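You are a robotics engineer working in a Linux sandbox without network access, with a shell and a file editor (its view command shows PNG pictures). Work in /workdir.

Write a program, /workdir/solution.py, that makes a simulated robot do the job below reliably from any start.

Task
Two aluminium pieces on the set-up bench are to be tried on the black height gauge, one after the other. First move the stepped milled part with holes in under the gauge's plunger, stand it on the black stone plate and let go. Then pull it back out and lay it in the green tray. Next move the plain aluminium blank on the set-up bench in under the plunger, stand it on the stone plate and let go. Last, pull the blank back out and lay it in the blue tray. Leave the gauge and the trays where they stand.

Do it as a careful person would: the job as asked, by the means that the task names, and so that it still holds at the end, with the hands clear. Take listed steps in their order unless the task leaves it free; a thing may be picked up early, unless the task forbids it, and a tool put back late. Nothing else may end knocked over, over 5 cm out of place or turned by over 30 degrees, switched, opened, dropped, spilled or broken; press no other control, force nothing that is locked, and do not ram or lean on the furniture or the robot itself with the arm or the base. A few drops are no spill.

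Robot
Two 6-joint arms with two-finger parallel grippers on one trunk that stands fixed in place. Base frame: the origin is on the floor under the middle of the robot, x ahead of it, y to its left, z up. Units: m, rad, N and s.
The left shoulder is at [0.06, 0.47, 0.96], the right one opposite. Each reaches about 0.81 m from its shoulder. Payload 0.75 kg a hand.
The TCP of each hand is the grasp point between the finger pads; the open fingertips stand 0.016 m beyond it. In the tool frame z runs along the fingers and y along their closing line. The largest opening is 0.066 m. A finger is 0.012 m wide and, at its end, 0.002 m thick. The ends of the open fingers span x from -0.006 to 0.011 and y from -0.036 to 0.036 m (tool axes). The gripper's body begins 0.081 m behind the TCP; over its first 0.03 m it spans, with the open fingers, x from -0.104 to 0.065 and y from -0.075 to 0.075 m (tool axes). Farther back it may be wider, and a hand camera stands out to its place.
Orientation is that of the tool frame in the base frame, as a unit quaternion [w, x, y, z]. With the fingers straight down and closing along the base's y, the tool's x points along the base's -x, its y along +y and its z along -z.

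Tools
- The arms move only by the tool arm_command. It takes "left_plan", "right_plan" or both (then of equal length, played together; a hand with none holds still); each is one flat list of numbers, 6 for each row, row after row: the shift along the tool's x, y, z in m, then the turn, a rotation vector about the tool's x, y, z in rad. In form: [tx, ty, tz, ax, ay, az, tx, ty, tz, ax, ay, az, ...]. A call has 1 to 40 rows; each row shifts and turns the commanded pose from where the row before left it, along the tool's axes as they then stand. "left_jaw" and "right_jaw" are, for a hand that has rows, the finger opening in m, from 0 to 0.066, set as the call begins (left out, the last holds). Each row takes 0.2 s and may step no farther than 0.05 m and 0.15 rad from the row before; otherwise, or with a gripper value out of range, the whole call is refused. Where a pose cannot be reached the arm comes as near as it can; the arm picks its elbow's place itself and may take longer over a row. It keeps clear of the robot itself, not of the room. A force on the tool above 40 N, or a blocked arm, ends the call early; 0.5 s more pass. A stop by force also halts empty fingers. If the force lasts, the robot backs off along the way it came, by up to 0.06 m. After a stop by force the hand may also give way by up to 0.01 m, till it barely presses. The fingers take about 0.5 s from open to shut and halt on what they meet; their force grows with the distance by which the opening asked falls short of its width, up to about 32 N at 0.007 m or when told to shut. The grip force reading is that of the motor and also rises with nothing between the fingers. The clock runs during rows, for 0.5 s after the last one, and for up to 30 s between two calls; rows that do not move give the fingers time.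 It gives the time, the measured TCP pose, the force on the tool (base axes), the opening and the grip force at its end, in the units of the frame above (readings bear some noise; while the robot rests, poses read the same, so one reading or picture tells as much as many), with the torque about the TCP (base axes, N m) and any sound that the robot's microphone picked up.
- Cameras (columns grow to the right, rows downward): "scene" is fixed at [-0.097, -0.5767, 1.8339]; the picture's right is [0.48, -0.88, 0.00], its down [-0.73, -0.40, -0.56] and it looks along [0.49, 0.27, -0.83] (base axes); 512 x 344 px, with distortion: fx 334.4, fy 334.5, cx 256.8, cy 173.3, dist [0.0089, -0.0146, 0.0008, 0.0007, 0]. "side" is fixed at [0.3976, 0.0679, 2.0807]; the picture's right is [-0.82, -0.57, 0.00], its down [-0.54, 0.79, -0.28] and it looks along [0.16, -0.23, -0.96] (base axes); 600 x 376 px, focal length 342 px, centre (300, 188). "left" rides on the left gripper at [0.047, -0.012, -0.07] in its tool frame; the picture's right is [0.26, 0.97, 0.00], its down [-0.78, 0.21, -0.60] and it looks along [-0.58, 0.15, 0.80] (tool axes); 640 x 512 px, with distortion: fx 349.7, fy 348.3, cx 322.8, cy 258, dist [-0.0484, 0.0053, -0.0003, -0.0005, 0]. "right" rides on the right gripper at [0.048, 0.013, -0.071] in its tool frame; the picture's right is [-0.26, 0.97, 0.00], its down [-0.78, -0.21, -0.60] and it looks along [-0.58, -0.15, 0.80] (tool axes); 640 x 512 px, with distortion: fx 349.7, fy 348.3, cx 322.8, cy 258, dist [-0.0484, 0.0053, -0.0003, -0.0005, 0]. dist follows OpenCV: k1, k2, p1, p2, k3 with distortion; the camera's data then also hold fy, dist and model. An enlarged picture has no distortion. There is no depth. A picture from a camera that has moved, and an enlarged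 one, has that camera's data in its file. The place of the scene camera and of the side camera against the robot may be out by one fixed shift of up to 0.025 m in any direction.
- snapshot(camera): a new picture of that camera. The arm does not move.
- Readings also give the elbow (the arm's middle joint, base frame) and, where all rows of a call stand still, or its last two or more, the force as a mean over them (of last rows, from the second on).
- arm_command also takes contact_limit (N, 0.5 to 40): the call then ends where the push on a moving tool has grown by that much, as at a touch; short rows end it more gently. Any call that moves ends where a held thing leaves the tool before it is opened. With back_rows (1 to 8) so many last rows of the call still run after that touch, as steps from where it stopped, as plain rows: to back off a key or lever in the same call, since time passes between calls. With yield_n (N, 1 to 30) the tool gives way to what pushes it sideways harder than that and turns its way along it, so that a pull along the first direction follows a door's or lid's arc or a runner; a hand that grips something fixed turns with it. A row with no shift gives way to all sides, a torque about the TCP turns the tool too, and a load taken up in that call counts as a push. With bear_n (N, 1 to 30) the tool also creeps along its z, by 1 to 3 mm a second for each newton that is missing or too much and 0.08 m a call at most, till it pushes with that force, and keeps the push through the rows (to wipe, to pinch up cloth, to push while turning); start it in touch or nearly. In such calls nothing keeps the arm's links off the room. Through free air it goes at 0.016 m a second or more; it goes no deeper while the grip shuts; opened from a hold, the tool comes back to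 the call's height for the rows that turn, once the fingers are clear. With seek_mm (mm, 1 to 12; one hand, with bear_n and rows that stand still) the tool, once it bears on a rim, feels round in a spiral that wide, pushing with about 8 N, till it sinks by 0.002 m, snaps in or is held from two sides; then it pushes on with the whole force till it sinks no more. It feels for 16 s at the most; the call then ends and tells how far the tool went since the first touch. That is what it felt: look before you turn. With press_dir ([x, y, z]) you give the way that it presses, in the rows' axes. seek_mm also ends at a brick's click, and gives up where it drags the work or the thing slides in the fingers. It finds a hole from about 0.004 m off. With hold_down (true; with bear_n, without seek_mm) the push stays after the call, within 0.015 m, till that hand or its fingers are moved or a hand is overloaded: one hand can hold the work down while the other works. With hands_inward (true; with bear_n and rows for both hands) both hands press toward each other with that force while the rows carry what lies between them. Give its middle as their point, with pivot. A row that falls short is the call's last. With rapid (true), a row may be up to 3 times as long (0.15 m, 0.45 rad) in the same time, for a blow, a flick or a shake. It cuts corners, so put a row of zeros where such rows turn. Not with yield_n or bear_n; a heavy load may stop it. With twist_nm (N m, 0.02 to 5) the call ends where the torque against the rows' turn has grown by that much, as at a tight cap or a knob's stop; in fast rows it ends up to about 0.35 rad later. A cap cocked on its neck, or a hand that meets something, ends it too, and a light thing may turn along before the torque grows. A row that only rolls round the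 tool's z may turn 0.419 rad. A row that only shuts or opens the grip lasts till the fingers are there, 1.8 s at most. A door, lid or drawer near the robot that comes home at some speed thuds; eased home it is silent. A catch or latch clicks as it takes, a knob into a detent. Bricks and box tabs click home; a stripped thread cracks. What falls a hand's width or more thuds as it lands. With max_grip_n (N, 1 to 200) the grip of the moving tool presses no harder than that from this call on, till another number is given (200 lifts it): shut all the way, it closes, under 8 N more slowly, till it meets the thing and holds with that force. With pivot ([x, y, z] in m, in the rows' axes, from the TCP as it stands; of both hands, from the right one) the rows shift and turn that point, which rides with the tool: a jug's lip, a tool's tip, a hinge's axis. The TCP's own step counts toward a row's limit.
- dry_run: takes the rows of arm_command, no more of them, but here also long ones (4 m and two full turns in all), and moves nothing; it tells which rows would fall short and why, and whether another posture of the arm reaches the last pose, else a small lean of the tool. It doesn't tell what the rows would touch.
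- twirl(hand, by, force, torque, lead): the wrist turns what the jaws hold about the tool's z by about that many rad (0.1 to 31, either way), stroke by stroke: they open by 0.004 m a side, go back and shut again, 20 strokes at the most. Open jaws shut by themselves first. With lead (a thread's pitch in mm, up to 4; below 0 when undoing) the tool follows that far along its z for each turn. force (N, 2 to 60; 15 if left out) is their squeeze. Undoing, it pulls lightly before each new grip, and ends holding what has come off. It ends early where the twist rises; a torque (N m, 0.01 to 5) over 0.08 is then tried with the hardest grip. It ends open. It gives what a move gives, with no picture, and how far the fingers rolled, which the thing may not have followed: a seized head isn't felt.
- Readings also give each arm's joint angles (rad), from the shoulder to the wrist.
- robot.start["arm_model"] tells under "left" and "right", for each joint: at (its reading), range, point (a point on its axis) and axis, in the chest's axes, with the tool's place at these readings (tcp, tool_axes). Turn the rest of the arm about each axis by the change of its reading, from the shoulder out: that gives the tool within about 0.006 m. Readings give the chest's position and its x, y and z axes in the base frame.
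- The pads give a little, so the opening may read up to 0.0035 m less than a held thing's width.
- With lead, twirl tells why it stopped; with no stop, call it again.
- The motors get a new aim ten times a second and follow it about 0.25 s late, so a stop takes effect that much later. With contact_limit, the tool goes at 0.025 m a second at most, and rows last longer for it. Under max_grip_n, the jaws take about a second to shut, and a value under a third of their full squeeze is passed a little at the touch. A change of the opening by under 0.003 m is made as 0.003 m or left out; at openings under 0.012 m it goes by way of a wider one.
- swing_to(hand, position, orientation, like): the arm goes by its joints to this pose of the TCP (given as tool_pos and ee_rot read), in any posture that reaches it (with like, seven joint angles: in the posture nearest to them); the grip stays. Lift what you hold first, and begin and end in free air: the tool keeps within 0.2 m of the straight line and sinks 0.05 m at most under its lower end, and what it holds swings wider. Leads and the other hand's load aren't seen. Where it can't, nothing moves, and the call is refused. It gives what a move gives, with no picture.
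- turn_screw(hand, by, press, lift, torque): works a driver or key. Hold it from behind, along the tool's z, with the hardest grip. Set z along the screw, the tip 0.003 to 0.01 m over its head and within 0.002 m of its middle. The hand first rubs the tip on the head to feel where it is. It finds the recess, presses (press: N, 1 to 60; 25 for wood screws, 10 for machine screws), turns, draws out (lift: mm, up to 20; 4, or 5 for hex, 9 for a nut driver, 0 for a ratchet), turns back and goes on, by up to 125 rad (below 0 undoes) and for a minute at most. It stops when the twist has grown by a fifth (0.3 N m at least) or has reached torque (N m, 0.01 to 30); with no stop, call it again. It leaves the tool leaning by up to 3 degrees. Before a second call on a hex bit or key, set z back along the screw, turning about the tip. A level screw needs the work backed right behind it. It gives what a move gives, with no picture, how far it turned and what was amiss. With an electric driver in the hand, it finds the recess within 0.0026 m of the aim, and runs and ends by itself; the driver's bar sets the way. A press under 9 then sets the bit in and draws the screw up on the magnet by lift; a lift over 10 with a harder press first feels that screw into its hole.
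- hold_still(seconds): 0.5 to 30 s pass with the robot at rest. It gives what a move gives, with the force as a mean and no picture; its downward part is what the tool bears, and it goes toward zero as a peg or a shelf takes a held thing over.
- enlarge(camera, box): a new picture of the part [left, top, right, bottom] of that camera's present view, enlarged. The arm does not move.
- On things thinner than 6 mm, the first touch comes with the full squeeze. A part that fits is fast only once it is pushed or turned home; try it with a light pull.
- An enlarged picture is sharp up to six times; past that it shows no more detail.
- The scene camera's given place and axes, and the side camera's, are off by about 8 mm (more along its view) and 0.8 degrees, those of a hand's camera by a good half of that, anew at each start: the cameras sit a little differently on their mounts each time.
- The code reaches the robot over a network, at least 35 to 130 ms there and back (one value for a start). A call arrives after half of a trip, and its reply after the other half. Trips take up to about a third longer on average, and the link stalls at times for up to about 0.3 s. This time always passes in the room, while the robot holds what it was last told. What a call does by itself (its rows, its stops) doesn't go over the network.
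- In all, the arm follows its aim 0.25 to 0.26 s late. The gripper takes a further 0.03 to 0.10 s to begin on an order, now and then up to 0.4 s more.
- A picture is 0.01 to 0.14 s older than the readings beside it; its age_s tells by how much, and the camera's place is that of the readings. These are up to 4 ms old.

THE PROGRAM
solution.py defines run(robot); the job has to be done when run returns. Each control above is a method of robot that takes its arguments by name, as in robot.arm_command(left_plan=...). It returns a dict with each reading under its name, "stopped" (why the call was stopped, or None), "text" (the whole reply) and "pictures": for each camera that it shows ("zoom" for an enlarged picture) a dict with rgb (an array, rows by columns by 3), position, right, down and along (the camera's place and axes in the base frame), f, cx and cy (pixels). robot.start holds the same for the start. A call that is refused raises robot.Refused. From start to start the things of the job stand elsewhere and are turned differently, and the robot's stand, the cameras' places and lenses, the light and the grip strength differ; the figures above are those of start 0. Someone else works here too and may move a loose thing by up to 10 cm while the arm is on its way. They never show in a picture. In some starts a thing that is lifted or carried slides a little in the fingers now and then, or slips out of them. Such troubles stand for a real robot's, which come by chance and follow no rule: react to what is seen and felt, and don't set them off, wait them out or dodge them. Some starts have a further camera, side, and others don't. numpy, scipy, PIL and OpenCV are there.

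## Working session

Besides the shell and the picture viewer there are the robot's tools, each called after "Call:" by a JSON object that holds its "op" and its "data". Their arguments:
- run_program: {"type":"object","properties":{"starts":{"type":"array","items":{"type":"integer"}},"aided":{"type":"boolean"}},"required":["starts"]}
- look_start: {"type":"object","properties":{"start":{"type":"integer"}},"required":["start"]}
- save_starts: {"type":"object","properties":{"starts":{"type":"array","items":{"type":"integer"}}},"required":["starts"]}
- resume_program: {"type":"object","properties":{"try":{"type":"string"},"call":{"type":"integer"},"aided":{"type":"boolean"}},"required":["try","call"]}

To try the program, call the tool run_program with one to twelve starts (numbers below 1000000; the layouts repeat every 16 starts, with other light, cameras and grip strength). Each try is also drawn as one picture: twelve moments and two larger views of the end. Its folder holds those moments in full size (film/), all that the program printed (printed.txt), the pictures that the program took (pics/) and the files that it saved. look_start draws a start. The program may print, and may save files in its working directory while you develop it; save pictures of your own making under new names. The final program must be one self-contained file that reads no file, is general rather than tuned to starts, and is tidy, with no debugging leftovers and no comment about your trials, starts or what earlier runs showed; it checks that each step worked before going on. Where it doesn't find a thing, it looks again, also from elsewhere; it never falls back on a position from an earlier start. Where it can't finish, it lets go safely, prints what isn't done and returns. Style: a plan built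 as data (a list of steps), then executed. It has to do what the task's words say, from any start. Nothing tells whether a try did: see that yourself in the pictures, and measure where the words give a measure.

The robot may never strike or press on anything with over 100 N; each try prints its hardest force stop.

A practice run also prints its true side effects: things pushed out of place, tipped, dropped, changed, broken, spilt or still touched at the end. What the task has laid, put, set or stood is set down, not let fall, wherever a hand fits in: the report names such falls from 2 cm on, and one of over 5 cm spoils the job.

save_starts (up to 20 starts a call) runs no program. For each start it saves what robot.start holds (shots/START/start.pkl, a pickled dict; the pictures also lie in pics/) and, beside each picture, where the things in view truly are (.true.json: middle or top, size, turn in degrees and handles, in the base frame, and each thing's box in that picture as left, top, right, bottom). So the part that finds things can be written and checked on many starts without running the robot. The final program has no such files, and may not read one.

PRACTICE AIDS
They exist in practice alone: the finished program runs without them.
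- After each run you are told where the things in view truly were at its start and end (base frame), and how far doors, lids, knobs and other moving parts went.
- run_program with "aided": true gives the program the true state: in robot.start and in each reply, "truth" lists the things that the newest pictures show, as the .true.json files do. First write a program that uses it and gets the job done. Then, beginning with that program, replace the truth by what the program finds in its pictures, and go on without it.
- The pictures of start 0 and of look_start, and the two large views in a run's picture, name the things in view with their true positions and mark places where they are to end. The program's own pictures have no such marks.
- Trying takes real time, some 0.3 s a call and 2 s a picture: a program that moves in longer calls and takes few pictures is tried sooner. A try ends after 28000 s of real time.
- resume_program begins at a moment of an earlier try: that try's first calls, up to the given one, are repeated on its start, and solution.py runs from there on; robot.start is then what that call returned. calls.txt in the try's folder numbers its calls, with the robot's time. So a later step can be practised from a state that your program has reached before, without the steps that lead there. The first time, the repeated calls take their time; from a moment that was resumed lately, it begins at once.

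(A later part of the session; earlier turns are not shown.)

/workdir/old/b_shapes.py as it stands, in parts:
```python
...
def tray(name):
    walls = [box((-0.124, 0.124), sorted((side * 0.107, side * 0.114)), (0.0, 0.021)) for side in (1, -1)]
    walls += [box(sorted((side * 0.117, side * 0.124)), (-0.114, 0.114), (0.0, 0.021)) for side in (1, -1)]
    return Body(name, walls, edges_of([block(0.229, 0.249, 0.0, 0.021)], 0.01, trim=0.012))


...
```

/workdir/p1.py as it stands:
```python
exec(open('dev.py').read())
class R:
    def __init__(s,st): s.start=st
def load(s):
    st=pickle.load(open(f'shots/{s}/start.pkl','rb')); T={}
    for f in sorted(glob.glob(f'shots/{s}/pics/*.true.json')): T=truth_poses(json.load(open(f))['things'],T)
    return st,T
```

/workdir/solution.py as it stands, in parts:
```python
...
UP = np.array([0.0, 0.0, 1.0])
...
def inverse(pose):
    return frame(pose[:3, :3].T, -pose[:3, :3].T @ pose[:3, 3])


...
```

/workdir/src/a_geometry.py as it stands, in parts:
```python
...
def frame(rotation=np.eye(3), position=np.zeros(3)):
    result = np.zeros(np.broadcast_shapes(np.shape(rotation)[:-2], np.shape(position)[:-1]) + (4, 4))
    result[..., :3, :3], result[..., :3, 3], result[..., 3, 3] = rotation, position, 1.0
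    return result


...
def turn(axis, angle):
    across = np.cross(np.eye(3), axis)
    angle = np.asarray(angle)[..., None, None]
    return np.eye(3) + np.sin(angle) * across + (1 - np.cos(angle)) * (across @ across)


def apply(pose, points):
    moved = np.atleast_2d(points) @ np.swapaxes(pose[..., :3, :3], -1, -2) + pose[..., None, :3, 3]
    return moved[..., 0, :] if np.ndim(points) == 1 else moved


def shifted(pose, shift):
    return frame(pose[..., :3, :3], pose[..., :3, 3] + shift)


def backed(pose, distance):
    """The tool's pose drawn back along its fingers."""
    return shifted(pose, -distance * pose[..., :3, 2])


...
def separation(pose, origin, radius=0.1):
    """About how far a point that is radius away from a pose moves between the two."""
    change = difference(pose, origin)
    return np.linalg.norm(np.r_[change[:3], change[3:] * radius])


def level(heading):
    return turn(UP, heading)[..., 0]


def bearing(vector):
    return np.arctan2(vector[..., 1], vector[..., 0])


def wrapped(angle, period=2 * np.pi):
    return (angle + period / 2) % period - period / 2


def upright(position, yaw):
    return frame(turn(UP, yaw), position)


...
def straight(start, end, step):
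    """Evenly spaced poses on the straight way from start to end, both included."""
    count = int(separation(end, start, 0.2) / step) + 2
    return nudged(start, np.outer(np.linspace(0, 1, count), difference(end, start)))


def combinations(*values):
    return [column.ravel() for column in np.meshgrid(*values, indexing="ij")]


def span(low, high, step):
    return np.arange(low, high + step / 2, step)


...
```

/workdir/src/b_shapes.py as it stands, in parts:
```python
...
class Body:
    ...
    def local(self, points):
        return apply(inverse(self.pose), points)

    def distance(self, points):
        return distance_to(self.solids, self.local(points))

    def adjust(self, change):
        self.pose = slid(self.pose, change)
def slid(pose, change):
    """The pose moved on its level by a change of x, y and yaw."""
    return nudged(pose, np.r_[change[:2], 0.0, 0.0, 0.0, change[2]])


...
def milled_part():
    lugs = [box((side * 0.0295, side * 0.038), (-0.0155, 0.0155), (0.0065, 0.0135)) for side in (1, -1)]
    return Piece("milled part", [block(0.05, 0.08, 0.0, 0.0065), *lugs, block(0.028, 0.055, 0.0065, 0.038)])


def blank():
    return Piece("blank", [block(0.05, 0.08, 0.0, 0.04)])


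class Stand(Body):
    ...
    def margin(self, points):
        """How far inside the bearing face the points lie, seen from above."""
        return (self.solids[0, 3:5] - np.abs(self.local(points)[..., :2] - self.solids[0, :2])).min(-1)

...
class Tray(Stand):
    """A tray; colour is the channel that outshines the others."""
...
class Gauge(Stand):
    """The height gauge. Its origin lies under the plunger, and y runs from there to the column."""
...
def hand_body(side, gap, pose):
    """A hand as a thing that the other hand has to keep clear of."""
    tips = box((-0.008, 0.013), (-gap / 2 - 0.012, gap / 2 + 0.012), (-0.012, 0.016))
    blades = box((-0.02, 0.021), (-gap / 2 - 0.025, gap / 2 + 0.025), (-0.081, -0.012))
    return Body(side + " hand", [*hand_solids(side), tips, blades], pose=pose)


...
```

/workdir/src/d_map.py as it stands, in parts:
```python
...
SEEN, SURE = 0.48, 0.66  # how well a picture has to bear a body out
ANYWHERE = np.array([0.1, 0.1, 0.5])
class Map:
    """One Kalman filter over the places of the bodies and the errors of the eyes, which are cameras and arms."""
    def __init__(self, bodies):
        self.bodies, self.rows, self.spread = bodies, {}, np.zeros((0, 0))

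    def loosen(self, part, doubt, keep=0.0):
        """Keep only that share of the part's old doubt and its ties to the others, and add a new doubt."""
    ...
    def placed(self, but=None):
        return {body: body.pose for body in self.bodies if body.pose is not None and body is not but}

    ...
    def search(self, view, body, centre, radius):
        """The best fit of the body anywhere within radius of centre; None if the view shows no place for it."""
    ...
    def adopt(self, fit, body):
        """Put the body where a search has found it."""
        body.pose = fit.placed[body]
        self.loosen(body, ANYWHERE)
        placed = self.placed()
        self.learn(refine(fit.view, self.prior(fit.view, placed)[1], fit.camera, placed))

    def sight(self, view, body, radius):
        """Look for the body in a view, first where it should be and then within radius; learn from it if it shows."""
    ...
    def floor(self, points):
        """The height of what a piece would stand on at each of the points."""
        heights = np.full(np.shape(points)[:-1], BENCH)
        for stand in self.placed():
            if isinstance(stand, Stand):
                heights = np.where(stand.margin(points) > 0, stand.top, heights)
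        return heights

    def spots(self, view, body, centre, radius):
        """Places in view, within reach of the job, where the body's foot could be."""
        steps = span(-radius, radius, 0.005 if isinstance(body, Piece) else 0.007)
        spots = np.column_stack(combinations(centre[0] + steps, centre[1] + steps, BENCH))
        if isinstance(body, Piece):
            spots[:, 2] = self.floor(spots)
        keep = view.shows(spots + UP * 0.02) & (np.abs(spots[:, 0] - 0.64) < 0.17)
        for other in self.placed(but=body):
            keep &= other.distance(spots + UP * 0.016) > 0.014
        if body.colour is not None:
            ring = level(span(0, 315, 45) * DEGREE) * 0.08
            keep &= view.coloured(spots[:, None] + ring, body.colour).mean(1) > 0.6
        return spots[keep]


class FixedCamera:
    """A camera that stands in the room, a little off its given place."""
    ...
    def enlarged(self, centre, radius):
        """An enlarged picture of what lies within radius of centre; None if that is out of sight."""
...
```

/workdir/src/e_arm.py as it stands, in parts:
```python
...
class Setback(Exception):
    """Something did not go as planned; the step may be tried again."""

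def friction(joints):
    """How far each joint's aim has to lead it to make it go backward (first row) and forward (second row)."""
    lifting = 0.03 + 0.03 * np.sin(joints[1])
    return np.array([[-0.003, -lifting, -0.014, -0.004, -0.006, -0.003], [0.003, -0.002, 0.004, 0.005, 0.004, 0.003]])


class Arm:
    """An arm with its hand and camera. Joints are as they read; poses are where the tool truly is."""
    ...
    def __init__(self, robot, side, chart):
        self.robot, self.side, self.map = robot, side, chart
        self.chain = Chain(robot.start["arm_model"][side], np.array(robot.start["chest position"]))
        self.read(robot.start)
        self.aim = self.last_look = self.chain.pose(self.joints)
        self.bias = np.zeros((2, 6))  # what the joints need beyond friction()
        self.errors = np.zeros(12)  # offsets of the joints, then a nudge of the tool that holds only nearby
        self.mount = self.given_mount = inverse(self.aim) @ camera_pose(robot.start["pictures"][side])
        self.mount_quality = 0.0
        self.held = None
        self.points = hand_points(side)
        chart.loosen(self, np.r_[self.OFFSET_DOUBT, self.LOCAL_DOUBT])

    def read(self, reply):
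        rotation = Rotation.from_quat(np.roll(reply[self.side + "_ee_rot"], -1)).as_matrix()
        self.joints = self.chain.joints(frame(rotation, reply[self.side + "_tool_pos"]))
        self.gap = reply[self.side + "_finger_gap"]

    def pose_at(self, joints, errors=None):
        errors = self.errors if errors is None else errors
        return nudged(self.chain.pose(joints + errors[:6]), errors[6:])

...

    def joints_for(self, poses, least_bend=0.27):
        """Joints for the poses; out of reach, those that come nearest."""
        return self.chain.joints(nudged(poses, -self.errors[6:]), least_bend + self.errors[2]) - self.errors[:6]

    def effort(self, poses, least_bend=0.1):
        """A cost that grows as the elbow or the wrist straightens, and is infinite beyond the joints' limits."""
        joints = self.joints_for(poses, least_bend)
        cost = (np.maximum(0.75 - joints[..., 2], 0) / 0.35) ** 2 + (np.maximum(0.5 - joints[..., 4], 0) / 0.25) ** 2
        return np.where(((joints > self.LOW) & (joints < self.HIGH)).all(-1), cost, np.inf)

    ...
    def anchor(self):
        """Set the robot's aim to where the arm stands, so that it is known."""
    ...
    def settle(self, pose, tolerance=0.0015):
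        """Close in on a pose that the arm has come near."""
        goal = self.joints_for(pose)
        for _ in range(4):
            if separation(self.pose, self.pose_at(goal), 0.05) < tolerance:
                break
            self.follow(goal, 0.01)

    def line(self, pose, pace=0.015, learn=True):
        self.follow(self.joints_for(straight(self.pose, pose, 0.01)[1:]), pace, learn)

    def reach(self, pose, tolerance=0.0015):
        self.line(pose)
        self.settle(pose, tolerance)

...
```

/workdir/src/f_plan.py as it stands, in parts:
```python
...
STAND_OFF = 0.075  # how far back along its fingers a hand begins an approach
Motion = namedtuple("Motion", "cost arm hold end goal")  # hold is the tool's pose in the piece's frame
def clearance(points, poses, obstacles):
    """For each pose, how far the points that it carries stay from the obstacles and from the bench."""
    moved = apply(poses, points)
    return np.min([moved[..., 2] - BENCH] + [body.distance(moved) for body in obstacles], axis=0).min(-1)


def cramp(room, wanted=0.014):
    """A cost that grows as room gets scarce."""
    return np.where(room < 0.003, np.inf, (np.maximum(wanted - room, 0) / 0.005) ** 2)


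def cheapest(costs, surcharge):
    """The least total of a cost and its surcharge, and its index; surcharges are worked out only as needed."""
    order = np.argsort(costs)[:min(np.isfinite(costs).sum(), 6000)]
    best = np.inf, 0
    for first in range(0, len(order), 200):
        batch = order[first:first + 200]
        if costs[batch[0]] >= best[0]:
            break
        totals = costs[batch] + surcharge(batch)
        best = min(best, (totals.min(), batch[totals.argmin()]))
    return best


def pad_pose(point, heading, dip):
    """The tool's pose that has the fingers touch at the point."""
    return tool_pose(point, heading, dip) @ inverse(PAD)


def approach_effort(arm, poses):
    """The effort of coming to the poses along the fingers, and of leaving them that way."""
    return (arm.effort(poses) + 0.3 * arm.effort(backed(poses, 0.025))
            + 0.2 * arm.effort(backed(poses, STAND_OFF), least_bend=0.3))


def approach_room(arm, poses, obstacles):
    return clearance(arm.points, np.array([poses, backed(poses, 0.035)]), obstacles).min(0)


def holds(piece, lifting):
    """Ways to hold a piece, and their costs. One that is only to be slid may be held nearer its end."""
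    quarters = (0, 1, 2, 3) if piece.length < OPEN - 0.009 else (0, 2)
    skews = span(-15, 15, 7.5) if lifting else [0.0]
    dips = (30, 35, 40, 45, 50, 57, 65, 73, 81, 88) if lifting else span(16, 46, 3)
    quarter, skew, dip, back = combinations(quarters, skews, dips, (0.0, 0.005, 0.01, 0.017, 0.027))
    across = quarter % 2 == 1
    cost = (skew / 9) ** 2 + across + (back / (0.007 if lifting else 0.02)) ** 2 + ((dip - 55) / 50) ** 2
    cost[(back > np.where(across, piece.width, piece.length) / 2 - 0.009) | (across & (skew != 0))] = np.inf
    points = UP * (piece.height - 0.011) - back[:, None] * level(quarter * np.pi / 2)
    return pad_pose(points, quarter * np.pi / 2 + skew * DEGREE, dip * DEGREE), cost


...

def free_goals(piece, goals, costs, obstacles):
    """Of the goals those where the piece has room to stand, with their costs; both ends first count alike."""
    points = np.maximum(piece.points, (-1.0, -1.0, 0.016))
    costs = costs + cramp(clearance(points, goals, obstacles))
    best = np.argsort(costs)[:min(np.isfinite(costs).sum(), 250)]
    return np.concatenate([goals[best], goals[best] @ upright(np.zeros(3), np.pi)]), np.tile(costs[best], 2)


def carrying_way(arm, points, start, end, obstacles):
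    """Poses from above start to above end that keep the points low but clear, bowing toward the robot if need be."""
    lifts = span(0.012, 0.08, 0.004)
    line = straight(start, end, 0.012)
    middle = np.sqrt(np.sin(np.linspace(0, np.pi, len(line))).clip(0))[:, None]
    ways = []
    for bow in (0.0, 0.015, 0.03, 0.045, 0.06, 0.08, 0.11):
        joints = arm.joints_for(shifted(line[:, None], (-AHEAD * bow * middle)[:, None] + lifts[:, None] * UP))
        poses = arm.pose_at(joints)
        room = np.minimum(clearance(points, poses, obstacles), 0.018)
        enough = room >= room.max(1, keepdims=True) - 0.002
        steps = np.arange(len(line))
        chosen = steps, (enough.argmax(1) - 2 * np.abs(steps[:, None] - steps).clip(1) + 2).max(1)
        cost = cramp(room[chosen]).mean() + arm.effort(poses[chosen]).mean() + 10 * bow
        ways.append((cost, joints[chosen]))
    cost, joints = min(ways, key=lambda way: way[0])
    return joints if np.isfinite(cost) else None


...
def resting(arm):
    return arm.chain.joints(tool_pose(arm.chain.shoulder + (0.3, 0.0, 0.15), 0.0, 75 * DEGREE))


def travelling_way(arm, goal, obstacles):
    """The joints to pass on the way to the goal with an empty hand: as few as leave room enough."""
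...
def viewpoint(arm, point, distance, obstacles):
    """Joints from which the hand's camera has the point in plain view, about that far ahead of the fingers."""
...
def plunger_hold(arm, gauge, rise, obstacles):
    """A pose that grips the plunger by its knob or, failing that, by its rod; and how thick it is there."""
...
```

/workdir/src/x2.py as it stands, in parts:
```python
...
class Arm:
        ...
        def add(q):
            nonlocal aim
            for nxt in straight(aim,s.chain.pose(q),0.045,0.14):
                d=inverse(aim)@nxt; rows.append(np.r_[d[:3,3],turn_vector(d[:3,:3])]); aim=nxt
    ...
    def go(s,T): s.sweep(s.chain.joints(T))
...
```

```bash
cd /workdir && python3 - <<'E'
s=open('src/f_plan.py').read()
a=s.index('def holds('); b=s.index('def free_goals')
s=s[:a]+'''def holds(arm, piece, pose, lifting, obstacles):
    """The arm's best holds of a piece at that pose, and their costs. One that is only slid may be held off centre."""
    quarters = (0, 1, 2, 3) if piece.length < OPEN - 0.009 else (0, 2)
    skews = span(-15, 15, 7.5) if lifting else [0.0]
    dips = (30, 35, 40, 45, 50, 57, 65, 73, 81, 88) if lifting else span(16, 46, 3)
    quarter, skew, dip, back = combinations(quarters, skews, dips, (0.0, 0.005, 0.01, 0.017, 0.027))
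    across = quarter % 2 == 1
    points = UP * (piece.height - 0.011) - back[:, None] * level(quarter * np.pi / 2)
    grips = pad_pose(points, quarter * np.pi / 2 + skew * DEGREE, dip * DEGREE)
    costs = (skew / 9) ** 2 + across + (back / (0.007 if lifting else 0.015)) ** 2 + ((dip - 55) / 50) ** 2
    costs += approach_effort(arm, pose @ grips)
    costs[(back > np.where(across, piece.width, piece.length) / 2 - 0.009) | (across & (skew != 0))] = np.inf
    grips, costs = least(grips, costs, 400)
    return least(grips, costs + cramp(approach_room(arm, pose @ grips, obstacles)), 90)


def plan_motion(arm, piece, goals, goal_costs, lifting, obstacles):
    """The best way for the arm to bring the piece to one of the goals, or None; lifted, it may land a little tilted."""
    grips, grip_costs = holds(arm, piece, piece.pose, lifting, obstacles)
    goals = np.concatenate([goals, goals @ upright(np.zeros(3), np.pi)])
    turning = wrapped(bearing(goals[..., 0]) - piece.yaw) ** 2 * (0.2 if lifting else 2.0)
    tilts = np.array([0.0, -5.0, 5.0, -10.0, 10.0] if lifting else [0.0])
    ends = goals[:, None, None] @ grips @ (PAD @ frame(turn(LEFT, tilts * DEGREE)) @ inverse(PAD))[:, None]
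    costs = (np.tile(goal_costs, 2) + turning)[:, None, None] + (tilts[:, None] / 7) ** 2 + grip_costs
    costs = costs + arm.effort(ends)
    ends = ends.reshape(-1, 4, 4)
    cost, best = cheapest(costs.ravel(), lambda batch: (
        leaving_effort(arm, ends[batch]) + cramp(approach_room(arm, ends[batch], obstacles))))
    if np.isinf(cost):
        return None
    goal, _, grip = np.unravel_index(best, costs.shape)
    return Motion(cost, arm, grips[grip], ends[best], goals[goal])


'''+s[b:]
a=s.index('def free_goals'); b=s.index('def carrying_way')
s=s[:a]+'''def free_goals(piece, goals, costs, obstacles):
    """The best of the goals where the piece has room to stand, and their costs."""
    points = np.maximum(piece.points, (-1.0, -1.0, 0.016))
    return least(goals, costs + cramp(clearance(points, goals, obstacles)), 300)


'''+s[b:]
s=s.replace('''def cheapest(costs''','''def least(things, costs, count):
    """At most that many of the things, those of least finite cost, and their costs."""
    best = np.argsort(costs)[:min(np.isfinite(costs).sum(), count)]
    return things[best], costs[best]


def cheapest(costs''')
s=s.replace('''    order = np.argsort(costs)[:min(np.isfinite(costs).sum(), 6000)]
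''','''    order = least(np.arange(len(costs)), costs, 8000)[0]
''')
s=s.replace('''def approach_effort(arm, poses):
    """The effort of coming to the poses along the fingers, and of leaving them that way."""
    return (arm.effort(poses) + 0.3 * arm.effort(backed(poses, 0.025))
            + 0.2 * arm.effort(backed(poses, STAND_OFF), least_bend=0.3))
''','''def leaving_effort(arm, poses):
    """The effort of drawing the hand back along its fingers from the poses; its last part need not be exact."""
    return 0.3 * arm.effort(backed(poses, 0.025)) + 0.2 * arm.effort(backed(poses, STAND_OFF), least_bend=0.3)


def approach_effort(arm, poses):
    return arm.effort(poses) + leaving_effort(arm, poses)
''')
open('src/f_plan.py','w').write(s)
s=open('src/d_map.py').read()
s=s.replace('''        self.bodies, self.rows, self.spread = bodies, {}, np.zeros((0, 0))
''','''        self.bodies, self.rows, self.spread = bodies, {}, np.zeros((0, 0))
        self.misses = {body: [] for body in bodies}  # where a close look has not found it
''')
s=s.replace('''        if body.colour is not None:
''','''        for miss in self.misses[body] if isinstance(view.eye, FixedCamera) else []:
            keep &= np.linalg.norm(spots - miss, axis=1) > 0.025
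        if body.colour is not None and len(spots):
''').replace(" and len(spots):\n            ring",":\n            ring")
open('src/d_map.py','w').write(s)
E
cat > src/g_job.py <<'E'


# --------------------------------------------------------------------------
# The job
# --------------------------------------------------------------------------

PLUNGER_RISE = 0.024
STRIP = np.column_stack(combinations(0.64, span(-0.8, 0.6, 0.2), BENCH))  # tiles of the bench within reach


class Job:
    """The steps of the job. Each says whether a look has shown it to be done."""

    def __init__(self, robot):
        self.gauge = Gauge()
        self.things = {thing.name: thing for thing in (
            Tray("blue tray", 2), self.gauge, Tray("green tray", 1), milled_part(), blank())}
        self.map = Map(list(self.things.values()))
        self.cameras = [FixedCamera(robot, name, self.map) for name in ("scene", "side")
                        if name in robot.start["pictures"]]
        self.arms = self.right, self.left = [Arm(robot, side, self.map) for side in ("right", "left")]
        self.acquainted = set()

    # Steps

    def get_ready(self):
        """Swing each arm ahead by its waist alone, which takes it out of any doorway, and bring it to rest."""
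        for arm in self.arms:
            arm.follow(arm.joints * (0, 1, 1, 1, 1, 1), 0.04, learn=False)
            arm.follow(resting(arm), 0.04, learn=False)
            arm.anchor()
        return True

    def survey(self):
        pictures = {}
        for thing in self.things.values():
            if thing.pose is None:
                self.find(thing, pictures)
        return True

    def stand_on_plate(self, piece, tray):
        """Stand the piece before the plunger, turned so that it can be slid in and pulled out again."""
        self.get_bearings(self.right)
        goals, costs = self.plunger_goals(piece, tray)
        hold = plunger_hold(self.left, self.gauge, PLUNGER_RISE, [self.gauge])
        obstacles = [self.gauge] + ([hand_body("left", hold[1], hold[0])] if hold else [])
        costs = costs + [holds(self.right, piece, goal, False, obstacles)[1].min(initial=99.0) for goal in goals]
        yaw = bearing(goals[np.argmin(costs), :, 0])
        self.carry(piece, lambda: self.plate_goals(piece, self.right, yaw))
        return self.stands_on(piece, self.gauge)

    def slide_under(self, piece, tray):
        if not self.stands_on(piece, self.gauge) and not self.stand_on_plate(piece, tray):
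            return False
        self.lift_plunger()
        self.slide(piece, [self.right], lambda: self.plunger_goals(piece, tray))
        self.lower_plunger(piece)
        self.look_at(self.right, piece)
        return self.is_under_plunger(piece)

    def pull_out(self, piece, tray):
        if self.stands_on(piece, self.gauge):
            arm = self.puller(tray)
            self.slide(piece, [arm], lambda: self.plate_goals(piece, arm))
            self.look_at(arm, piece)
        return piece.distance(self.gauge.place + UP * PLUNGER_TIP) > 0.006

    def lay(self, piece, tray):
        if not self.stands_on(piece, tray):
            self.look_at(self.puller(tray), tray)
            self.carry(piece, lambda: self.tray_goals(piece, tray))
        return self.stands_on(piece, tray)

    def stand_clear(self):
        for arm in self.arms:
            self.rest(arm)
        return True

    # Where the pieces are, and where they may go

    @staticmethod
    def stands_on(piece, stand):
        if isinstance(stand, Tray):
            return stand.margin(apply(piece.pose, piece.points)).min() > 0.0
        return stand.margin(piece.place) > 0.004

    def is_under_plunger(self, piece):
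        x, y, _ = np.abs(piece.local(self.gauge.place))
        return x < piece.length / 2 - 0.012 and y < piece.width / 2 - 0.006

    def puller(self, tray):
        """The arm that takes a piece from the gauge to the tray."""
        arms = [arm for arm in self.arms if arm is self.right or arm.distance(self.gauge.place) < 0.8]
        return min(arms, key=lambda arm: arm.distance(tray.place))

    def plunger_goals(self, piece, tray):
        """Poses of the piece under the plunger, costed by how well it can be pulled out again."""
        yaw, short = combinations(self.gauge.yaw + span(0, 82.5, 7.5) * DEGREE, (0.0, 0.007))
        goals = upright(self.gauge.place + UP * PLATE_TOP - short[:, None] * level(yaw), yaw)
        pulls = [holds(self.puller(tray), piece, goal, False, [self.gauge])[1].min(initial=np.inf) for goal in goals]
        return least(goals, pulls + short / 0.005, len(goals))

    def plate_goals(self, piece, arm, yaw=None):
        """Poses on the plate that are clear of the plunger, toward the arm's side."""
        x, y, yaws = combinations(span(-0.06, -0.02, 0.008), span(-0.05, 0.06, 0.008), span(-15, 105, 10) * DEGREE)
        goals = self.gauge.pose @ upright(np.c_[x, y, np.full(len(x), PLATE_TOP)], yaws)
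        places = goals[:, :3, 3]
        nearer = arm.distance(self.gauge.place) - arm.distance(places)
        costs = (np.maximum(0.028 - self.gauge.margin(places), 0) / 0.009) ** 2 + ((nearer - 0.06) / 0.02) ** 2
        if yaw is not None:
            costs += (wrapped(bearing(goals[..., 0]) - yaw, np.pi) / (12 * DEGREE)) ** 2
        return free_goals(piece, goals, costs, self.map.placed(but=piece))

    def tray_goals(self, piece, tray):
        x, y, yaws = combinations(span(-0.075, 0.075, 0.025), span(-0.066, 0.066, 0.022), span(0, 165, 15) * DEGREE)
        goals = tray.pose @ upright(np.c_[x, y, np.full(len(x), TRAY_FLOOR)], yaws)
        return free_goals(piece, goals, (x ** 2 + y ** 2) / 0.05 ** 2, self.map.placed(but=piece))

    def handy_goals(self, piece):
        """Poses close to where the piece is that point at a shoulder, at an easy distance from it."""
        arm = min(self.arms, key=lambda arm: arm.distance(piece.place))
        heading = bearing(piece.place - arm.chain.shoulder)
        out, swing = combinations(span(-0.03, 0.09, 0.03), span(-60, 60, 15) * DEGREE)
        places = piece.place + np.outer(out, level(heading))
        costs = (swing / (25 * DEGREE)) ** 2 + ((arm.distance(places) - 0.63) / 0.04) ** 2
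        costs[self.map.floor(places) != self.map.floor(piece.place)] = np.inf
        return free_goals(piece, upright(places, heading + swing), costs, self.map.placed(but=piece))

    # Looking

    def views(self, near, pictures):
        """Views of each tile of the bench, nearest first: from the fixed cameras, and then from the hands."""
        tiles = sorted(STRIP, key=lambda tile: np.linalg.norm(tile - near))
        for camera in self.cameras:
            for tile in tiles:
                key = camera, tile[1]
                if key not in pictures:
                    pictures[key] = camera.enlarged(tile, 0.2)
                if pictures[key]:
                    yield camera.view(pictures[key]), tile
        for tile in tiles:
            arm = min(self.arms, key=lambda arm: arm.distance(tile))
            joints = viewpoint(arm, tile, 0.3, self.obstacles(arm))
            if joints is not None:
                self.travel(arm, joints)
                yield arm.view(), tile

    def find(self, body, pictures=None):
        """Search the whole bench for a body, beginning where it was last seen, or else by the other things."""
        self.stand_clear()
        known = [body.place] if body.pose is not None else [thing.place for thing in self.map.placed()][:1]
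        best, score = None, SEEN
        for view, tile in self.views((known or [STRIP.mean(0)])[0], {} if pictures is None else pictures):
            fit = self.map.search(view, body, tile, 0.16 if view.eye in self.arms else 0.14)
            if fit and fit.quality[body] - fit.strain > score:
                best, score = fit, fit.quality[body] - fit.strain
            if score > SURE or (best and view.eye in self.arms):
                break
        if best is None:
            raise Setback(f"the {body.name} is not to be found")
        self.map.adopt(best, body)

    def look_at(self, arm, body, distance=0.14):
        """Have the arm's camera see a body: close up, then from farther off, then where a search finds it."""
        self.get_bearings(arm)
        for attempt in range(6):
            if attempt in (2, 4):
                self.map.misses[body].append(body.place)
                self.find(body)
            point = body.place + UP * (PLUNGER_TIP if body is self.gauge else 0.02)
            joints = viewpoint(arm, point, distance + 0.07 * (attempt % 2), self.obstacles(arm))
            if joints is None:
                raise Setback(f"the {body.name} is out of the {arm.side} hand's sight")
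            self.travel(arm, joints)
            if self.map.sight(arm.view(), body, 0.12):
                return
        raise Setback(f"the {body.name} is not where it seemed to be")

    def get_bearings(self, arm):
        """Before an arm first goes near anything, it looks at the gauge to learn how far its readings are off."""
        if arm not in self.acquainted:
            self.acquainted.add(arm)
            self.look_at(arm, self.gauge, 0.25)
            self.look_at(arm, self.gauge, 0.16)

    # Moving

    def obstacles(self, arm, but=None):
        """What an arm has to keep clear of. The other hand is at rest unless it holds something."""
        hands = [hand_body(other.side, other.gap, other.pose) for other in self.arms if other is not arm and other.held]
        return list(self.map.placed(but)) + hands

    def rest(self, arm):
        if not arm.held and np.abs(arm.joints - resting(arm)).max() > 0.2:
            arm.follow(travelling_way(arm, resting(arm), self.obstacles(arm)), 0.04, learn=False)

    def travel(self, arm, joints):
        self.rest(self.left if arm is self.right else self.right)
        arm.follow(travelling_way(arm, joints, self.obstacles(arm)), 0.04, learn=False)

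    def come_near(self, arm, pose, body):
        """Bring the hand just short of a pose at the body, and say whether the body shows there, unmoved."""
        before = body.pose
        self.travel(arm, arm.joints_for(backed(pose, STAND_OFF)))
        arm.reach(backed(pose, 0.048), 0.004)
        view = arm.view()
        view.screens = {hand: hand.pose for hand in self.obstacles(arm) if hand not in self.map.bodies}
        if not self.map.sight(view, body, 0.05):
            self.look_at(arm, body)
            return False
        return separation(body.pose, before) < 0.008

    @staticmethod
    def close_on(arm, pose, body, width, force):
        arm.reach(backed(pose, 0.035), 0.002)
        arm.reach(pose)
        arm.held = Held(body, inverse(body.pose) @ arm.pose, width)
        arm.jaw(0.0, force)
        if abs(arm.gap - width) > 0.0065:
            raise Setback(f"the {arm.side} hand has not got the {body.name}")

    def take(self, piece, arms, goals, lifting):
        """Look at the piece and grip it so that it can be brought to one of goals(). None if no arm can."""
        def plan():
            wanted = goals()
            motions = [plan_motion(arm, piece, *wanted, lifting, self.obstacles(arm, piece)) for arm in arms]
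            return min(filter(None, motions), key=lambda motion: motion.cost, default=None)

        motion = plan()
        self.look_at(motion.arm if motion else min(arms, key=lambda arm: arm.distance(piece.place)), piece)
        for _ in range(4):
            motion = plan()
            if motion is None:
                return None
            if self.come_near(motion.arm, piece.pose @ motion.hold, piece):
                width = piece.width if abs(motion.hold[1, 1]) > 0.7 else piece.length
                self.close_on(motion.arm, piece.pose @ motion.hold, piece, width, 200.0 if lifting else 14.0)
                return motion
        raise Setback(f"the {piece.name} does not keep its place")

    def slide(self, piece, arms, goals):
        motion = self.take(piece, arms, goals, lifting=False)
        if motion is None:
            raise Setback(f"no hand can slide the {piece.name}")
        for pose in straight(motion.arm.pose, motion.end, 0.03)[1:]:
            motion.arm.line(pose, 0.008)
        motion.arm.settle(motion.end, 0.002)
        self.set_down(motion.arm)

    def carry(self, piece, goals):
        """Carry the piece to one of goals(); where no hold serves for that, first turn it to a handier pose."""
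        for _ in range(5):
            if self.lift_over(piece, goals):
                return
            if not self.lift_over(piece, lambda: self.handy_goals(piece)):
                self.nudge(piece)
        raise Setback(f"the {piece.name} cannot be turned so that a hand can carry it")

    def lift_over(self, piece, goals):
        motion = self.take(piece, self.arms, goals, lifting=True)
        if motion is None:
            return False
        arm = motion.arm
        points = np.vstack([arm.points, apply(inverse(motion.hold), piece.points)])
        way = carrying_way(arm, points, arm.pose, motion.end, self.obstacles(arm, piece))
        if way is None:
            raise Setback(f"there is no free way for the {piece.name}")
        arm.reach(arm.pose_at(way[0]), 0.003)
        for part in np.array_split(way[1:], len(way) // 7 + 1):
            arm.follow(part, 0.016)
        arm.reach(shifted(motion.end, UP * 0.006), 0.0025)
        self.set_down(arm)
        self.look_at(arm, piece)
        return True

    def set_down(self, arm):
        """Lower the held piece onto what is under it, let go, and draw the hand back."""
        piece = arm.held.body
        pose = arm.pose @ inverse(arm.held.hold)
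        place = np.r_[pose[:2, 3], self.map.floor(pose[:3, 3])]
        piece.pose = upright(place, bearing(pose[:, 0]))
        self.map.loosen(piece, (0.006, 0.006, 0.08), keep=1.0)
        arm.line(shifted(arm.pose, place - pose[:3, 3] - UP * 0.004), 0.006, learn=False)
        self.release(arm)

    @staticmethod
    def release(arm):
        arm.jaw(OPEN)
        arm.held = None
        arm.line(backed(arm.pose, 0.03), 0.01)
        arm.line(backed(arm.pose, STAND_OFF - 0.03))

    def nudge(self, piece):
        """Push one end of a piece that lies across the arm's reach, with shut fingers, to turn it."""
        arm = min(self.arms, key=lambda arm: arm.distance(piece.place))
        push = plan_push(arm, piece, self.obstacles(arm, piece))
        if push is None:
            raise Setback(f"the {piece.name} is out of reach")
        if self.come_near(arm, piece.pose @ push[0], piece):
            arm.jaw(0.0, 10.0)
            for pose in piece.pose @ push:
                arm.reach(pose, 0.003)
            arm.line(shifted(backed(arm.pose, 0.05), UP * 0.02))
            arm.jaw(OPEN)
            self.map.loosen(piece, (0.01, 0.01, 0.3), keep=1.0)

    def lift_plunger(self):
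        arm, gauge = self.left, self.gauge
        self.look_at(arm, gauge, 0.16)
        for _ in range(3):
            hold = plunger_hold(arm, gauge, PLUNGER_RISE, self.obstacles(arm))
            if hold is None:
                raise Setback("the plunger is out of the left hand's reach")
            grip = inverse(gauge.pose) @ hold[0]
            if self.come_near(arm, hold[0], gauge):
                self.close_on(arm, gauge.pose @ grip, gauge, hold[1], 14.0)
                arm.line(shifted(arm.pose, UP * PLUNGER_RISE), 0.006)
                arm.settle(shifted(gauge.pose @ arm.held.hold, UP * PLUNGER_RISE), 0.003)
                return
        raise Setback("the gauge does not show clearly")

    def lower_plunger(self, piece=None):
        """Ease the plunger down, onto the piece if one is under it, and let go."""
        arm = self.left
        rise = PLATE_TOP + piece.height - PLUNGER_TIP if piece and self.is_under_plunger(piece) else 0.0
        arm.line(shifted(self.gauge.pose @ arm.held.hold, UP * rise), 0.005, learn=False)
        self.release(arm)

    def let_go(self):
        """Set down whatever the hands still hold."""
        for arm in self.arms:
            if not arm.held:
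                continue
            if abs(arm.gap - arm.held.width) > 0.0065:
                self.release(arm)
            elif arm.held.body is self.gauge:
                self.lower_plunger()
            else:
                self.set_down(arm)


Step = namedtuple("Step", "words action things")

PLAN = [
    Step("bring the arms to rest", Job.get_ready, ()),
    Step("find the gauge, the trays and the pieces", Job.survey, ()),
    Step("stand the milled part on the stone plate", Job.stand_on_plate, ("milled part", "green tray")),
    Step("move the milled part in under the plunger and let go", Job.slide_under, ("milled part", "green tray")),
    Step("pull the milled part back out", Job.pull_out, ("milled part", "green tray")),
    Step("lay the milled part in the green tray", Job.lay, ("milled part", "green tray")),
    Step("stand the blank on the stone plate", Job.stand_on_plate, ("blank", "blue tray")),
    Step("move the blank in under the plunger and let go", Job.slide_under, ("blank", "blue tray")),
    Step("pull the blank back out", Job.pull_out, ("blank", "blue tray")),
    Step("lay the blank in the blue tray", Job.lay, ("blank", "blue tray")),
    Step("take the hands clear", Job.stand_clear, ()),
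]
TRIES = 5


def attempt(action, *arguments):
    """Run an action, and say whether it worked."""
    try:
        return action(*arguments)
    except Setback as setback:
        print("Setback:", setback)
        return False


def run(robot):
    job = Job(robot)
    for number, step in enumerate(PLAN):
        things = [job.things[name] for name in step.things]
        for _ in range(TRIES):
            if attempt(step.action, job, *things):
                print("Done:", step.words)
                break
            attempt(job.let_go)
        else:
            attempt(job.stand_clear)
            print("Not done:", "; ".join(left.words for left in PLAN[number:-1]))
            return
E
cat >> src/f_plan.py <<'E'


def plan_push(arm, piece, obstacles):
    """The first and last pose, in the piece's frame, of a push on its near side that turns it; or None."""
    end, swing, dip = combinations((-1, 1), span(-30, 30, 10) * DEGREE, span(35, 65, 5) * DEGREE)
    shoulder = piece.local(arm.chain.shoulder)
    near = np.sign(shoulder[1])
    heading = -near * np.pi / 2 + swing
    points = np.outer(end, AHEAD) * (piece.length / 2 - 0.012) + LEFT * near * piece.width / 2 + UP * 0.024
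    pushes = np.array([pad_pose(points - LEFT * near * way, heading, dip) for way in (-0.018, 0.03)])
    poses = piece.pose @ pushes
    costs = approach_effort(arm, poses[0]) + arm.effort(poses[1]) + (swing / 0.3) ** 2 + end * shoulder[0] / 0.03
    cost, best = cheapest(costs, lambda batch: cramp(approach_room(arm, poses[:, batch], obstacles).min(0)))
    return pushes[:, best] if np.isfinite(cost) else None
E
python3 - <<'E'
s=open('/workdir/src/e_arm.py').read()
s=s.replace('''def friction(joints):''','''Held = namedtuple("Held", "body hold width")  # hold is the tool's pose in the body's frame


def friction(joints):''')
s=s.replace('''    def joints_for(self''','''    def distance(self, points):
        return np.linalg.norm((points - self.chain.shoulder)[..., :2], axis=-1)

    def joints_for(self''')
open('/workdir/src/e_arm.py','w').write(s)
E
cat > p2.py <<'E'
exec(open('p1.py').read())
# kinematic mock: checks planning only
rng=np.random.default_rng(0); OUT=[]
def follow(self,route,pace,learn=True):
    route=np.vstack([self.joints,route]); P=self.pose_at(np.linspace(route[:-1],route[1:],8)).reshape(-1,4,4)
    if all(b.pose is not None for b in J.map.bodies):
        ob=[b for b in J.obstacles(self) if not isinstance(b,Piece)]
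        c=clearance(self.points,P,ob).min(); J.low=min(J.low,c)
        if self.held and isinstance(self.held.body,Piece): self.gap=self.held.width
    if not((route[1:]>Arm.LOW-.1)&(route[1:]<Arm.HIGH+.1)).all(): OUT.append(f'LIMIT{route[-1].round(2)}')
    self.joints=route[-1]
def jaw(self,o,f=200): self.gap=o or (self.held.width if self.held else 0)
Arm.follow=follow; Arm.jaw=jaw; Arm.anchor=lambda s:None; Arm.view=lambda s:type('V',(),{})()
Map.sight=lambda s,v,b,r:True
def find(self,b,p=None): b.pose=T[b.name.split()[0]]; self.map.loosen(b,ANYWHERE)
Job.find=find
_take=Job.take
def take(self,piece,arms,goals,lifting):
    m=_take(self,piece,arms,goals,lifting)
    if m:
        dip=lambda P: np.degrees(np.arcsin(-P[2,2])); g=m.goal[:3,3]; ref=min([self.gauge,self.things['green tray'],self.things['blue tray']],key=lambda b:np.linalg.norm(b.place-g)); pad=(m.hold@PAD)[:3,3]
        OUT.append(f"{'C' if lifting else 'S'}{m.arm.side[0]} c{m.cost:.0f} d{dip(m.hold):.0f}/{dip(m.end):.0f} h{np.degrees(wrapped(bearing(m.hold[:,2]),np.pi)):.0f} b{np.hypot(*pad[:2])*1e3:.0f} ({(g-ref.place)[0]*1e3:.0f},{(g-ref.place)[1]*1e3:.0f};{np.degrees(wrapped(bearing(m.goal[:,0]),np.pi)):.0f})")
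    else: OUT.append('-')
    return m
Job.take=take
_sd=Job.set_down
def sd(self,arm):
    p=arm.held.body; _sd(self,arm); p.pose=slid(p.pose,rng.normal(size=3)*[.002,.002,.04]); OUT[-1]+=f' m{self.low*1e3:.0f}'; self.low=1
Job.set_down=sd
_lp=Job.lift_plunger
def lp(self):
    _lp(self); P=self.left.pose; OUT.append(f"P z{self.left.held.hold[2,3]:.2f} h{np.degrees(bearing(P[:,2])):.0f} d{np.degrees(np.arcsin(-P[2,2])):.0f} m{self.low*1e3:.0f}"); self.low=1
Job.lift_plunger=lp
_n=Job.nudge
def nudge(self,p):
    arm=self.right; push=plan_push(arm,p,self.obstacles(arm,p)); _n(self,p); OUT.append('NUDGE')
    a=push[0][:3,3]; d=push[1][:3,3]-a; p.pose=p.pose@upright(d*.25,np.sign(np.cross(a,d)[2])*.5)
Job.nudge=nudge
_i=Job.__init__
def init(self,r):
    global J; _i(self,r); J=self; self.low=1
Job.__init__=init
_p=print
def print(*a):
    if a[0]!='Done:': OUT.append(' '.join(map(str,a))[:70])
if __name__=='__main__':
  for s in map(int,sys.argv[1:]):
    st,T=load(s); OUT.clear(); t=time.time(); run(R(st)); _p(s,f'[{time.time()-t:.0f}s]',' | '.join(OUT))
E
(python3 p2.py 2 1 3 4 5 6 7 0 > /tmp/o1 2>&1 & python3 p2.py 8 9 10 11 12 13 14 15 > /tmp/o2 2>&1; wait; cat /tmp/o1 /tmp/o2)
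```

```text
2 [5s] Cr c0 d45/45 h0 b0 (-44,-34;65) m15 | P z0.30 h-20 d2 m21 | Sr c2 d25/25 h0 b5 (0,0;67) m14 | Sl c2 d28/28 h-90 b5 (-44,38;75) m15 | Cl c1 d45/45 h-90 b0 (0,0;61) | Setback: there is no free way for the milled part m15 | Cl c1 d45/45 h-90 b0 (0,0;61) | Setback: there is no free way for the milled part m15 | Cl c1 d45/45 h-90 b0 (0,0;61) m6 | Cr c1 d50/50 h0 b0 (-44,-42;55) m17 | P z0.30 h-20 d2 m21 | Sr c2 d31/31 h0 b5 (0,0;60) m14 | Sr c1 d28/28 h0 b5 (-44,-42;65) m14 | Cr c0 d45/45 h0 b0 (0,-0;60) m17
1 [1s] Cr c0 d45/45 h0 b0 (-44,-34;65) m15 | Setback: there is no free way for the left hand | Setback: there is no free way for the left hand | Setback: there is no free way for the left hand | Setback: there is no free way for the left hand | Setback: there is no free way for the left hand | Not done: move the milled part in under the plunger and let go; pull t
3 [4s] Cr c0 d40/40 h0 b0 (-44,-34;65) m15 | P z0.30 h-16 d2 m21 | Sr c3 d22/22 h0 b5 (0,0;67) m12 | Sl c2 d28/28 h-90 b0 (-44,38;75) m12 | Cl c1 d45/45 h-90 b0 (0,0;-65) m15 | Cr c1 d35/35 h-8 b0 (-44,-42;25) m17 | P z0.30 h-16 d2 m21 | Sr c2 d16/16 h0 b10 (0,0;22) m12 | Sr c1 d25/25 h0 b5 (-52,-34;15) m12 | Cr c0 d40/40 h0 b0 (0,0;0) m13
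4 [4s] Cr c0 d45/45 h0 b0 (-44,-34;65) m15 | P z0.30 h-20 d2 m21 | Sr c2 d25/25 h0 b5 (0,0;67) m14 | Sl c1 d25/25 h-90 b0 (-44,38;75) m14 | Cl c1 d45/45 h-90 b0 (0,0;57) m11 | Cr c1 d50/50 h0 b0 (-44,-42;55) m17 | P z0.30 h-20 d2 m21 | Sr c1 d31/31 h0 b5 (0,0;60) m14 | Sr c1 d28/28 h0 b0 (-44,-42;65) m14 | Cr c0 d45/45 h0 b0 (0,-0;60) m17
5 [4s] Cr c0 d45/45 h0 b0 (-44,-34;75) m15 | P z0.30 h-24 d2 m17 | Sr c2 d31/31 h0 b0 (0,0;75) m14 | Sl c1 d28/28 h-90 b0 (-44,38;75) m15 | Cl c1 d45/45 h-90 b0 (0,0;-88) m15 | Cr c1 d45/45 h0 b0 (-52,-34;75) m16 | P z0.30 h-24 d2 m17 | Sr c0 d31/31 h0 b0 (0,0;75) m14 | Sr c1 d31/31 h0 b0 (-44,-34;85) m14 | Cr c0 d45/45 h0 b0 (0,0;-90) m17
6 [3s] Cr c8 d30/25 h-7 b5 (-52,-42;25) | Setback: there is no free way for the milled part m10 | Cr c7 d30/20 h-90 b5 (-52,-42;-15) | Setback: there is no free way for the milled part m10 | Cr c7 d30/25 h0 b0 (-52,-42;15) | Setback: there is no free way for the milled part m10 | Cr c7 d30/20 h-90 b5 (-52,-42;-15) | Setback: there is no free way for the milled part m10 | Cr c7 d30/20 h-90 b5 (-52,-42;-15) | Setback: there is no free way for the milled part m10 | Not done: stand the milled part on the stone plate; move the milled pa
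7 [4s] Cr c7 d30/25 h0 b0 (-52,-42;25) | Setback: there is no free way for the milled part m10 | Cr c8 d30/25 h0 b5 (-52,-42;25) | Setback: there is no free way for the milled part m10 | Cr c7 d30/25 h0 b0 (-52,-42;25) | Setback: there is no free way for the milled part m10 | Cr c7 d30/25 h0 b5 (-52,-42;25) | Setback: there is no free way for the milled part m10 | Cr c7 d30/25 h0 b0 (-52,-42;25) | Setback: there is no free way for the milled part m10 | Not done: stand the milled part on the stone plate; move the milled pa
0 [1s] Cr c1 d45/45 h0 b0 (-44,-34;75) m15 | Setback: the plunger is out of the left hand's reach | Setback: the plunger is out of the left hand's reach | Setback: the plunger is out of the left hand's reach | Setback: the plunger is out of the left hand's reach | Setback: the plunger is out of the left hand's reach | Not done: move the milled part in under the plunger and let go; pull t
8 [4s] Cr c4 d30/30 h0 b0 (-52,-42;15) | Setback: there is no free way for the milled part m10 | Cr c4 d30/30 h0 b0 (-52,-42;15) | Setback: there is no free way for the milled part m10 | Cr c4 d30/30 h0 b0 (-52,-42;15) | Setback: there is no free way for the milled part m10 | Cr c4 d30/30 h0 b0 (-52,-42;15) | Setback: there is no free way for the milled part m10 | Cr c4 d30/30 h0 b0 (-52,-42;15) | Setback: there is no free way for the milled part m10 | Not done: stand the milled part on the stone plate; move the milled pa
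9 [4s] Cr c4 d30/30 h0 b0 (-52,-42;15) | Setback: there is no free way for the milled part m10 | Cr c4 d30/30 h0 b0 (-52,-42;15) | Setback: there is no free way for the milled part m10 | Cr c4 d30/30 h0 b0 (-52,-42;15) | Setback: there is no free way for the milled part m10 | Cr c5 d30/30 h0 b0 (-52,-42;15) | Setback: there is no free way for the milled part m10 | Cr c4 d30/30 h0 b0 (-52,-42;15) | Setback: there is no free way for the milled part m10 | Not done: stand the milled part on the stone plate; move the milled pa
10 [4s] Cr c0 d45/45 h0 b0 (-44,-34;65) m15 | P z0.30 h-24 d2 m20 | Sr c2 d28/28 h0 b0 (0,0;67) m13 | Sl c1 d28/28 h-90 b5 (-44,38;75) m15 | Cl c1 d45/45 h-90 b0 (0,0;-75) m11 | Cr c1 d50/50 h0 b0 (-44,-42;55) m17 | P z0.30 h-24 d2 m20 | Sr c1 d22/22 h0 b5 (0,0;68) m12 | Sr c1 d25/25 h0 b0 (-44,-34;85) m13 | Cr c0 d35/35 h0 b0 (0,0;75) m14
11 [4s] Cr c0 d45/45 h0 b0 (-44,-34;75) m15 | P z0.30 h-24 d2 m17 | Sr c2 d31/31 h0 b0 (0,0;75) m14 | Sl c1 d25/25 h-90 b0 (-44,38;75) m13 | Cl c1 d45/45 h-90 b0 (0,0;-75) m15 | Cr c0 d45/45 h0 b0 (-52,-34;75) m17 | P z0.30 h-24 d2 m17 | Sr c0 d31/31 h0 b0 (0,0;75) m14 | Sr c0 d31/31 h0 b0 (-44,-34;85) m14 | Cr c0 d45/45 h0 b0 (0,0;-90) m17
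12 [4s] Cr c1 d35/35 h0 b0 (-44,-34;15) | Setback: there is no free way for the milled part m15 | Cr c1 d35/35 h0 b0 (-44,-34;15) | Setback: there is no free way for the milled part m13 | Cr c1 d35/35 h0 b0 (-44,-34;15) | Setback: there is no free way for the milled part m13 | Cr c1 d35/35 h0 b0 (-44,-34;15) | Setback: there is no free way for the milled part m12 | Cr c1 d35/35 h0 b0 (-44,-34;15) | Setback: there is no free way for the milled part m14 | Not done: stand the milled part on the stone plate; move the milled pa
13 [4s] Cr c0 d45/45 h0 b0 (-44,-34;65) m15 | P z0.30 h-28 d2 m19 | Sr c2 d28/28 h0 b0 (0,0;67) m13 | Sl c2 d28/28 h-90 b5 (-44,38;75) m15 | Cl c1 d40/40 h-90 b0 (0,0;-77) m15 | Cr c1 d40/40 h-7 b0 (-44,-42;65) m17 | P z0.30 h-28 d2 m19 | Sr c1 d28/28 h0 b0 (0,0;67) m14 | Sr c1 d28/28 h0 b0 (-44,-42;65) m14 | Cr c0 d50/50 h0 b0 (0,0;60) m17
14 [4s] Cr c0 d45/45 h0 b0 (-44,-34;65) m15 | P z0.30 h-20 d2 m21 | Sr c2 d25/25 h0 b5 (0,0;67) m14 | Sl c2 d28/28 h-90 b5 (-44,38;75) m15 | Cl c1 d45/45 h-90 b0 (0,0;50) m12 | Cr c1 d57/52 h0 b0 (-52,-42;25) m13 | P z0.30 h-20 d2 m21 | Sr c1 d19/19 h0 b5 (0,0;15) m13 | Sr c1 d22/22 h0 b5 (-52,-34;15) m16 | Cr c0 d45/45 h0 b0 (0,-0;0) m17
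15 [4s] Cr c0 d45/45 h0 b0 (-44,-34;65) m15 | P z0.30 h-28 d2 m19 | Sr c2 d28/28 h0 b0 (0,0;67) m13 | Sl c2 d28/28 h-90 b5 (-44,38;75) m15 | Cl c1 d40/40 h-90 b0 (0,0;-68) m14 | Cr c1 d50/50 h0 b0 (-44,-42;65) m16 | P z0.30 h-28 d2 m19 | Sr c1 d28/28 h0 b0 (0,0;67) m14 | Sr c1 d28/28 h0 b0 (-44,-42;65) m13 | Cr c0 d50/50 h0 b0 (0,0;60) m17
```

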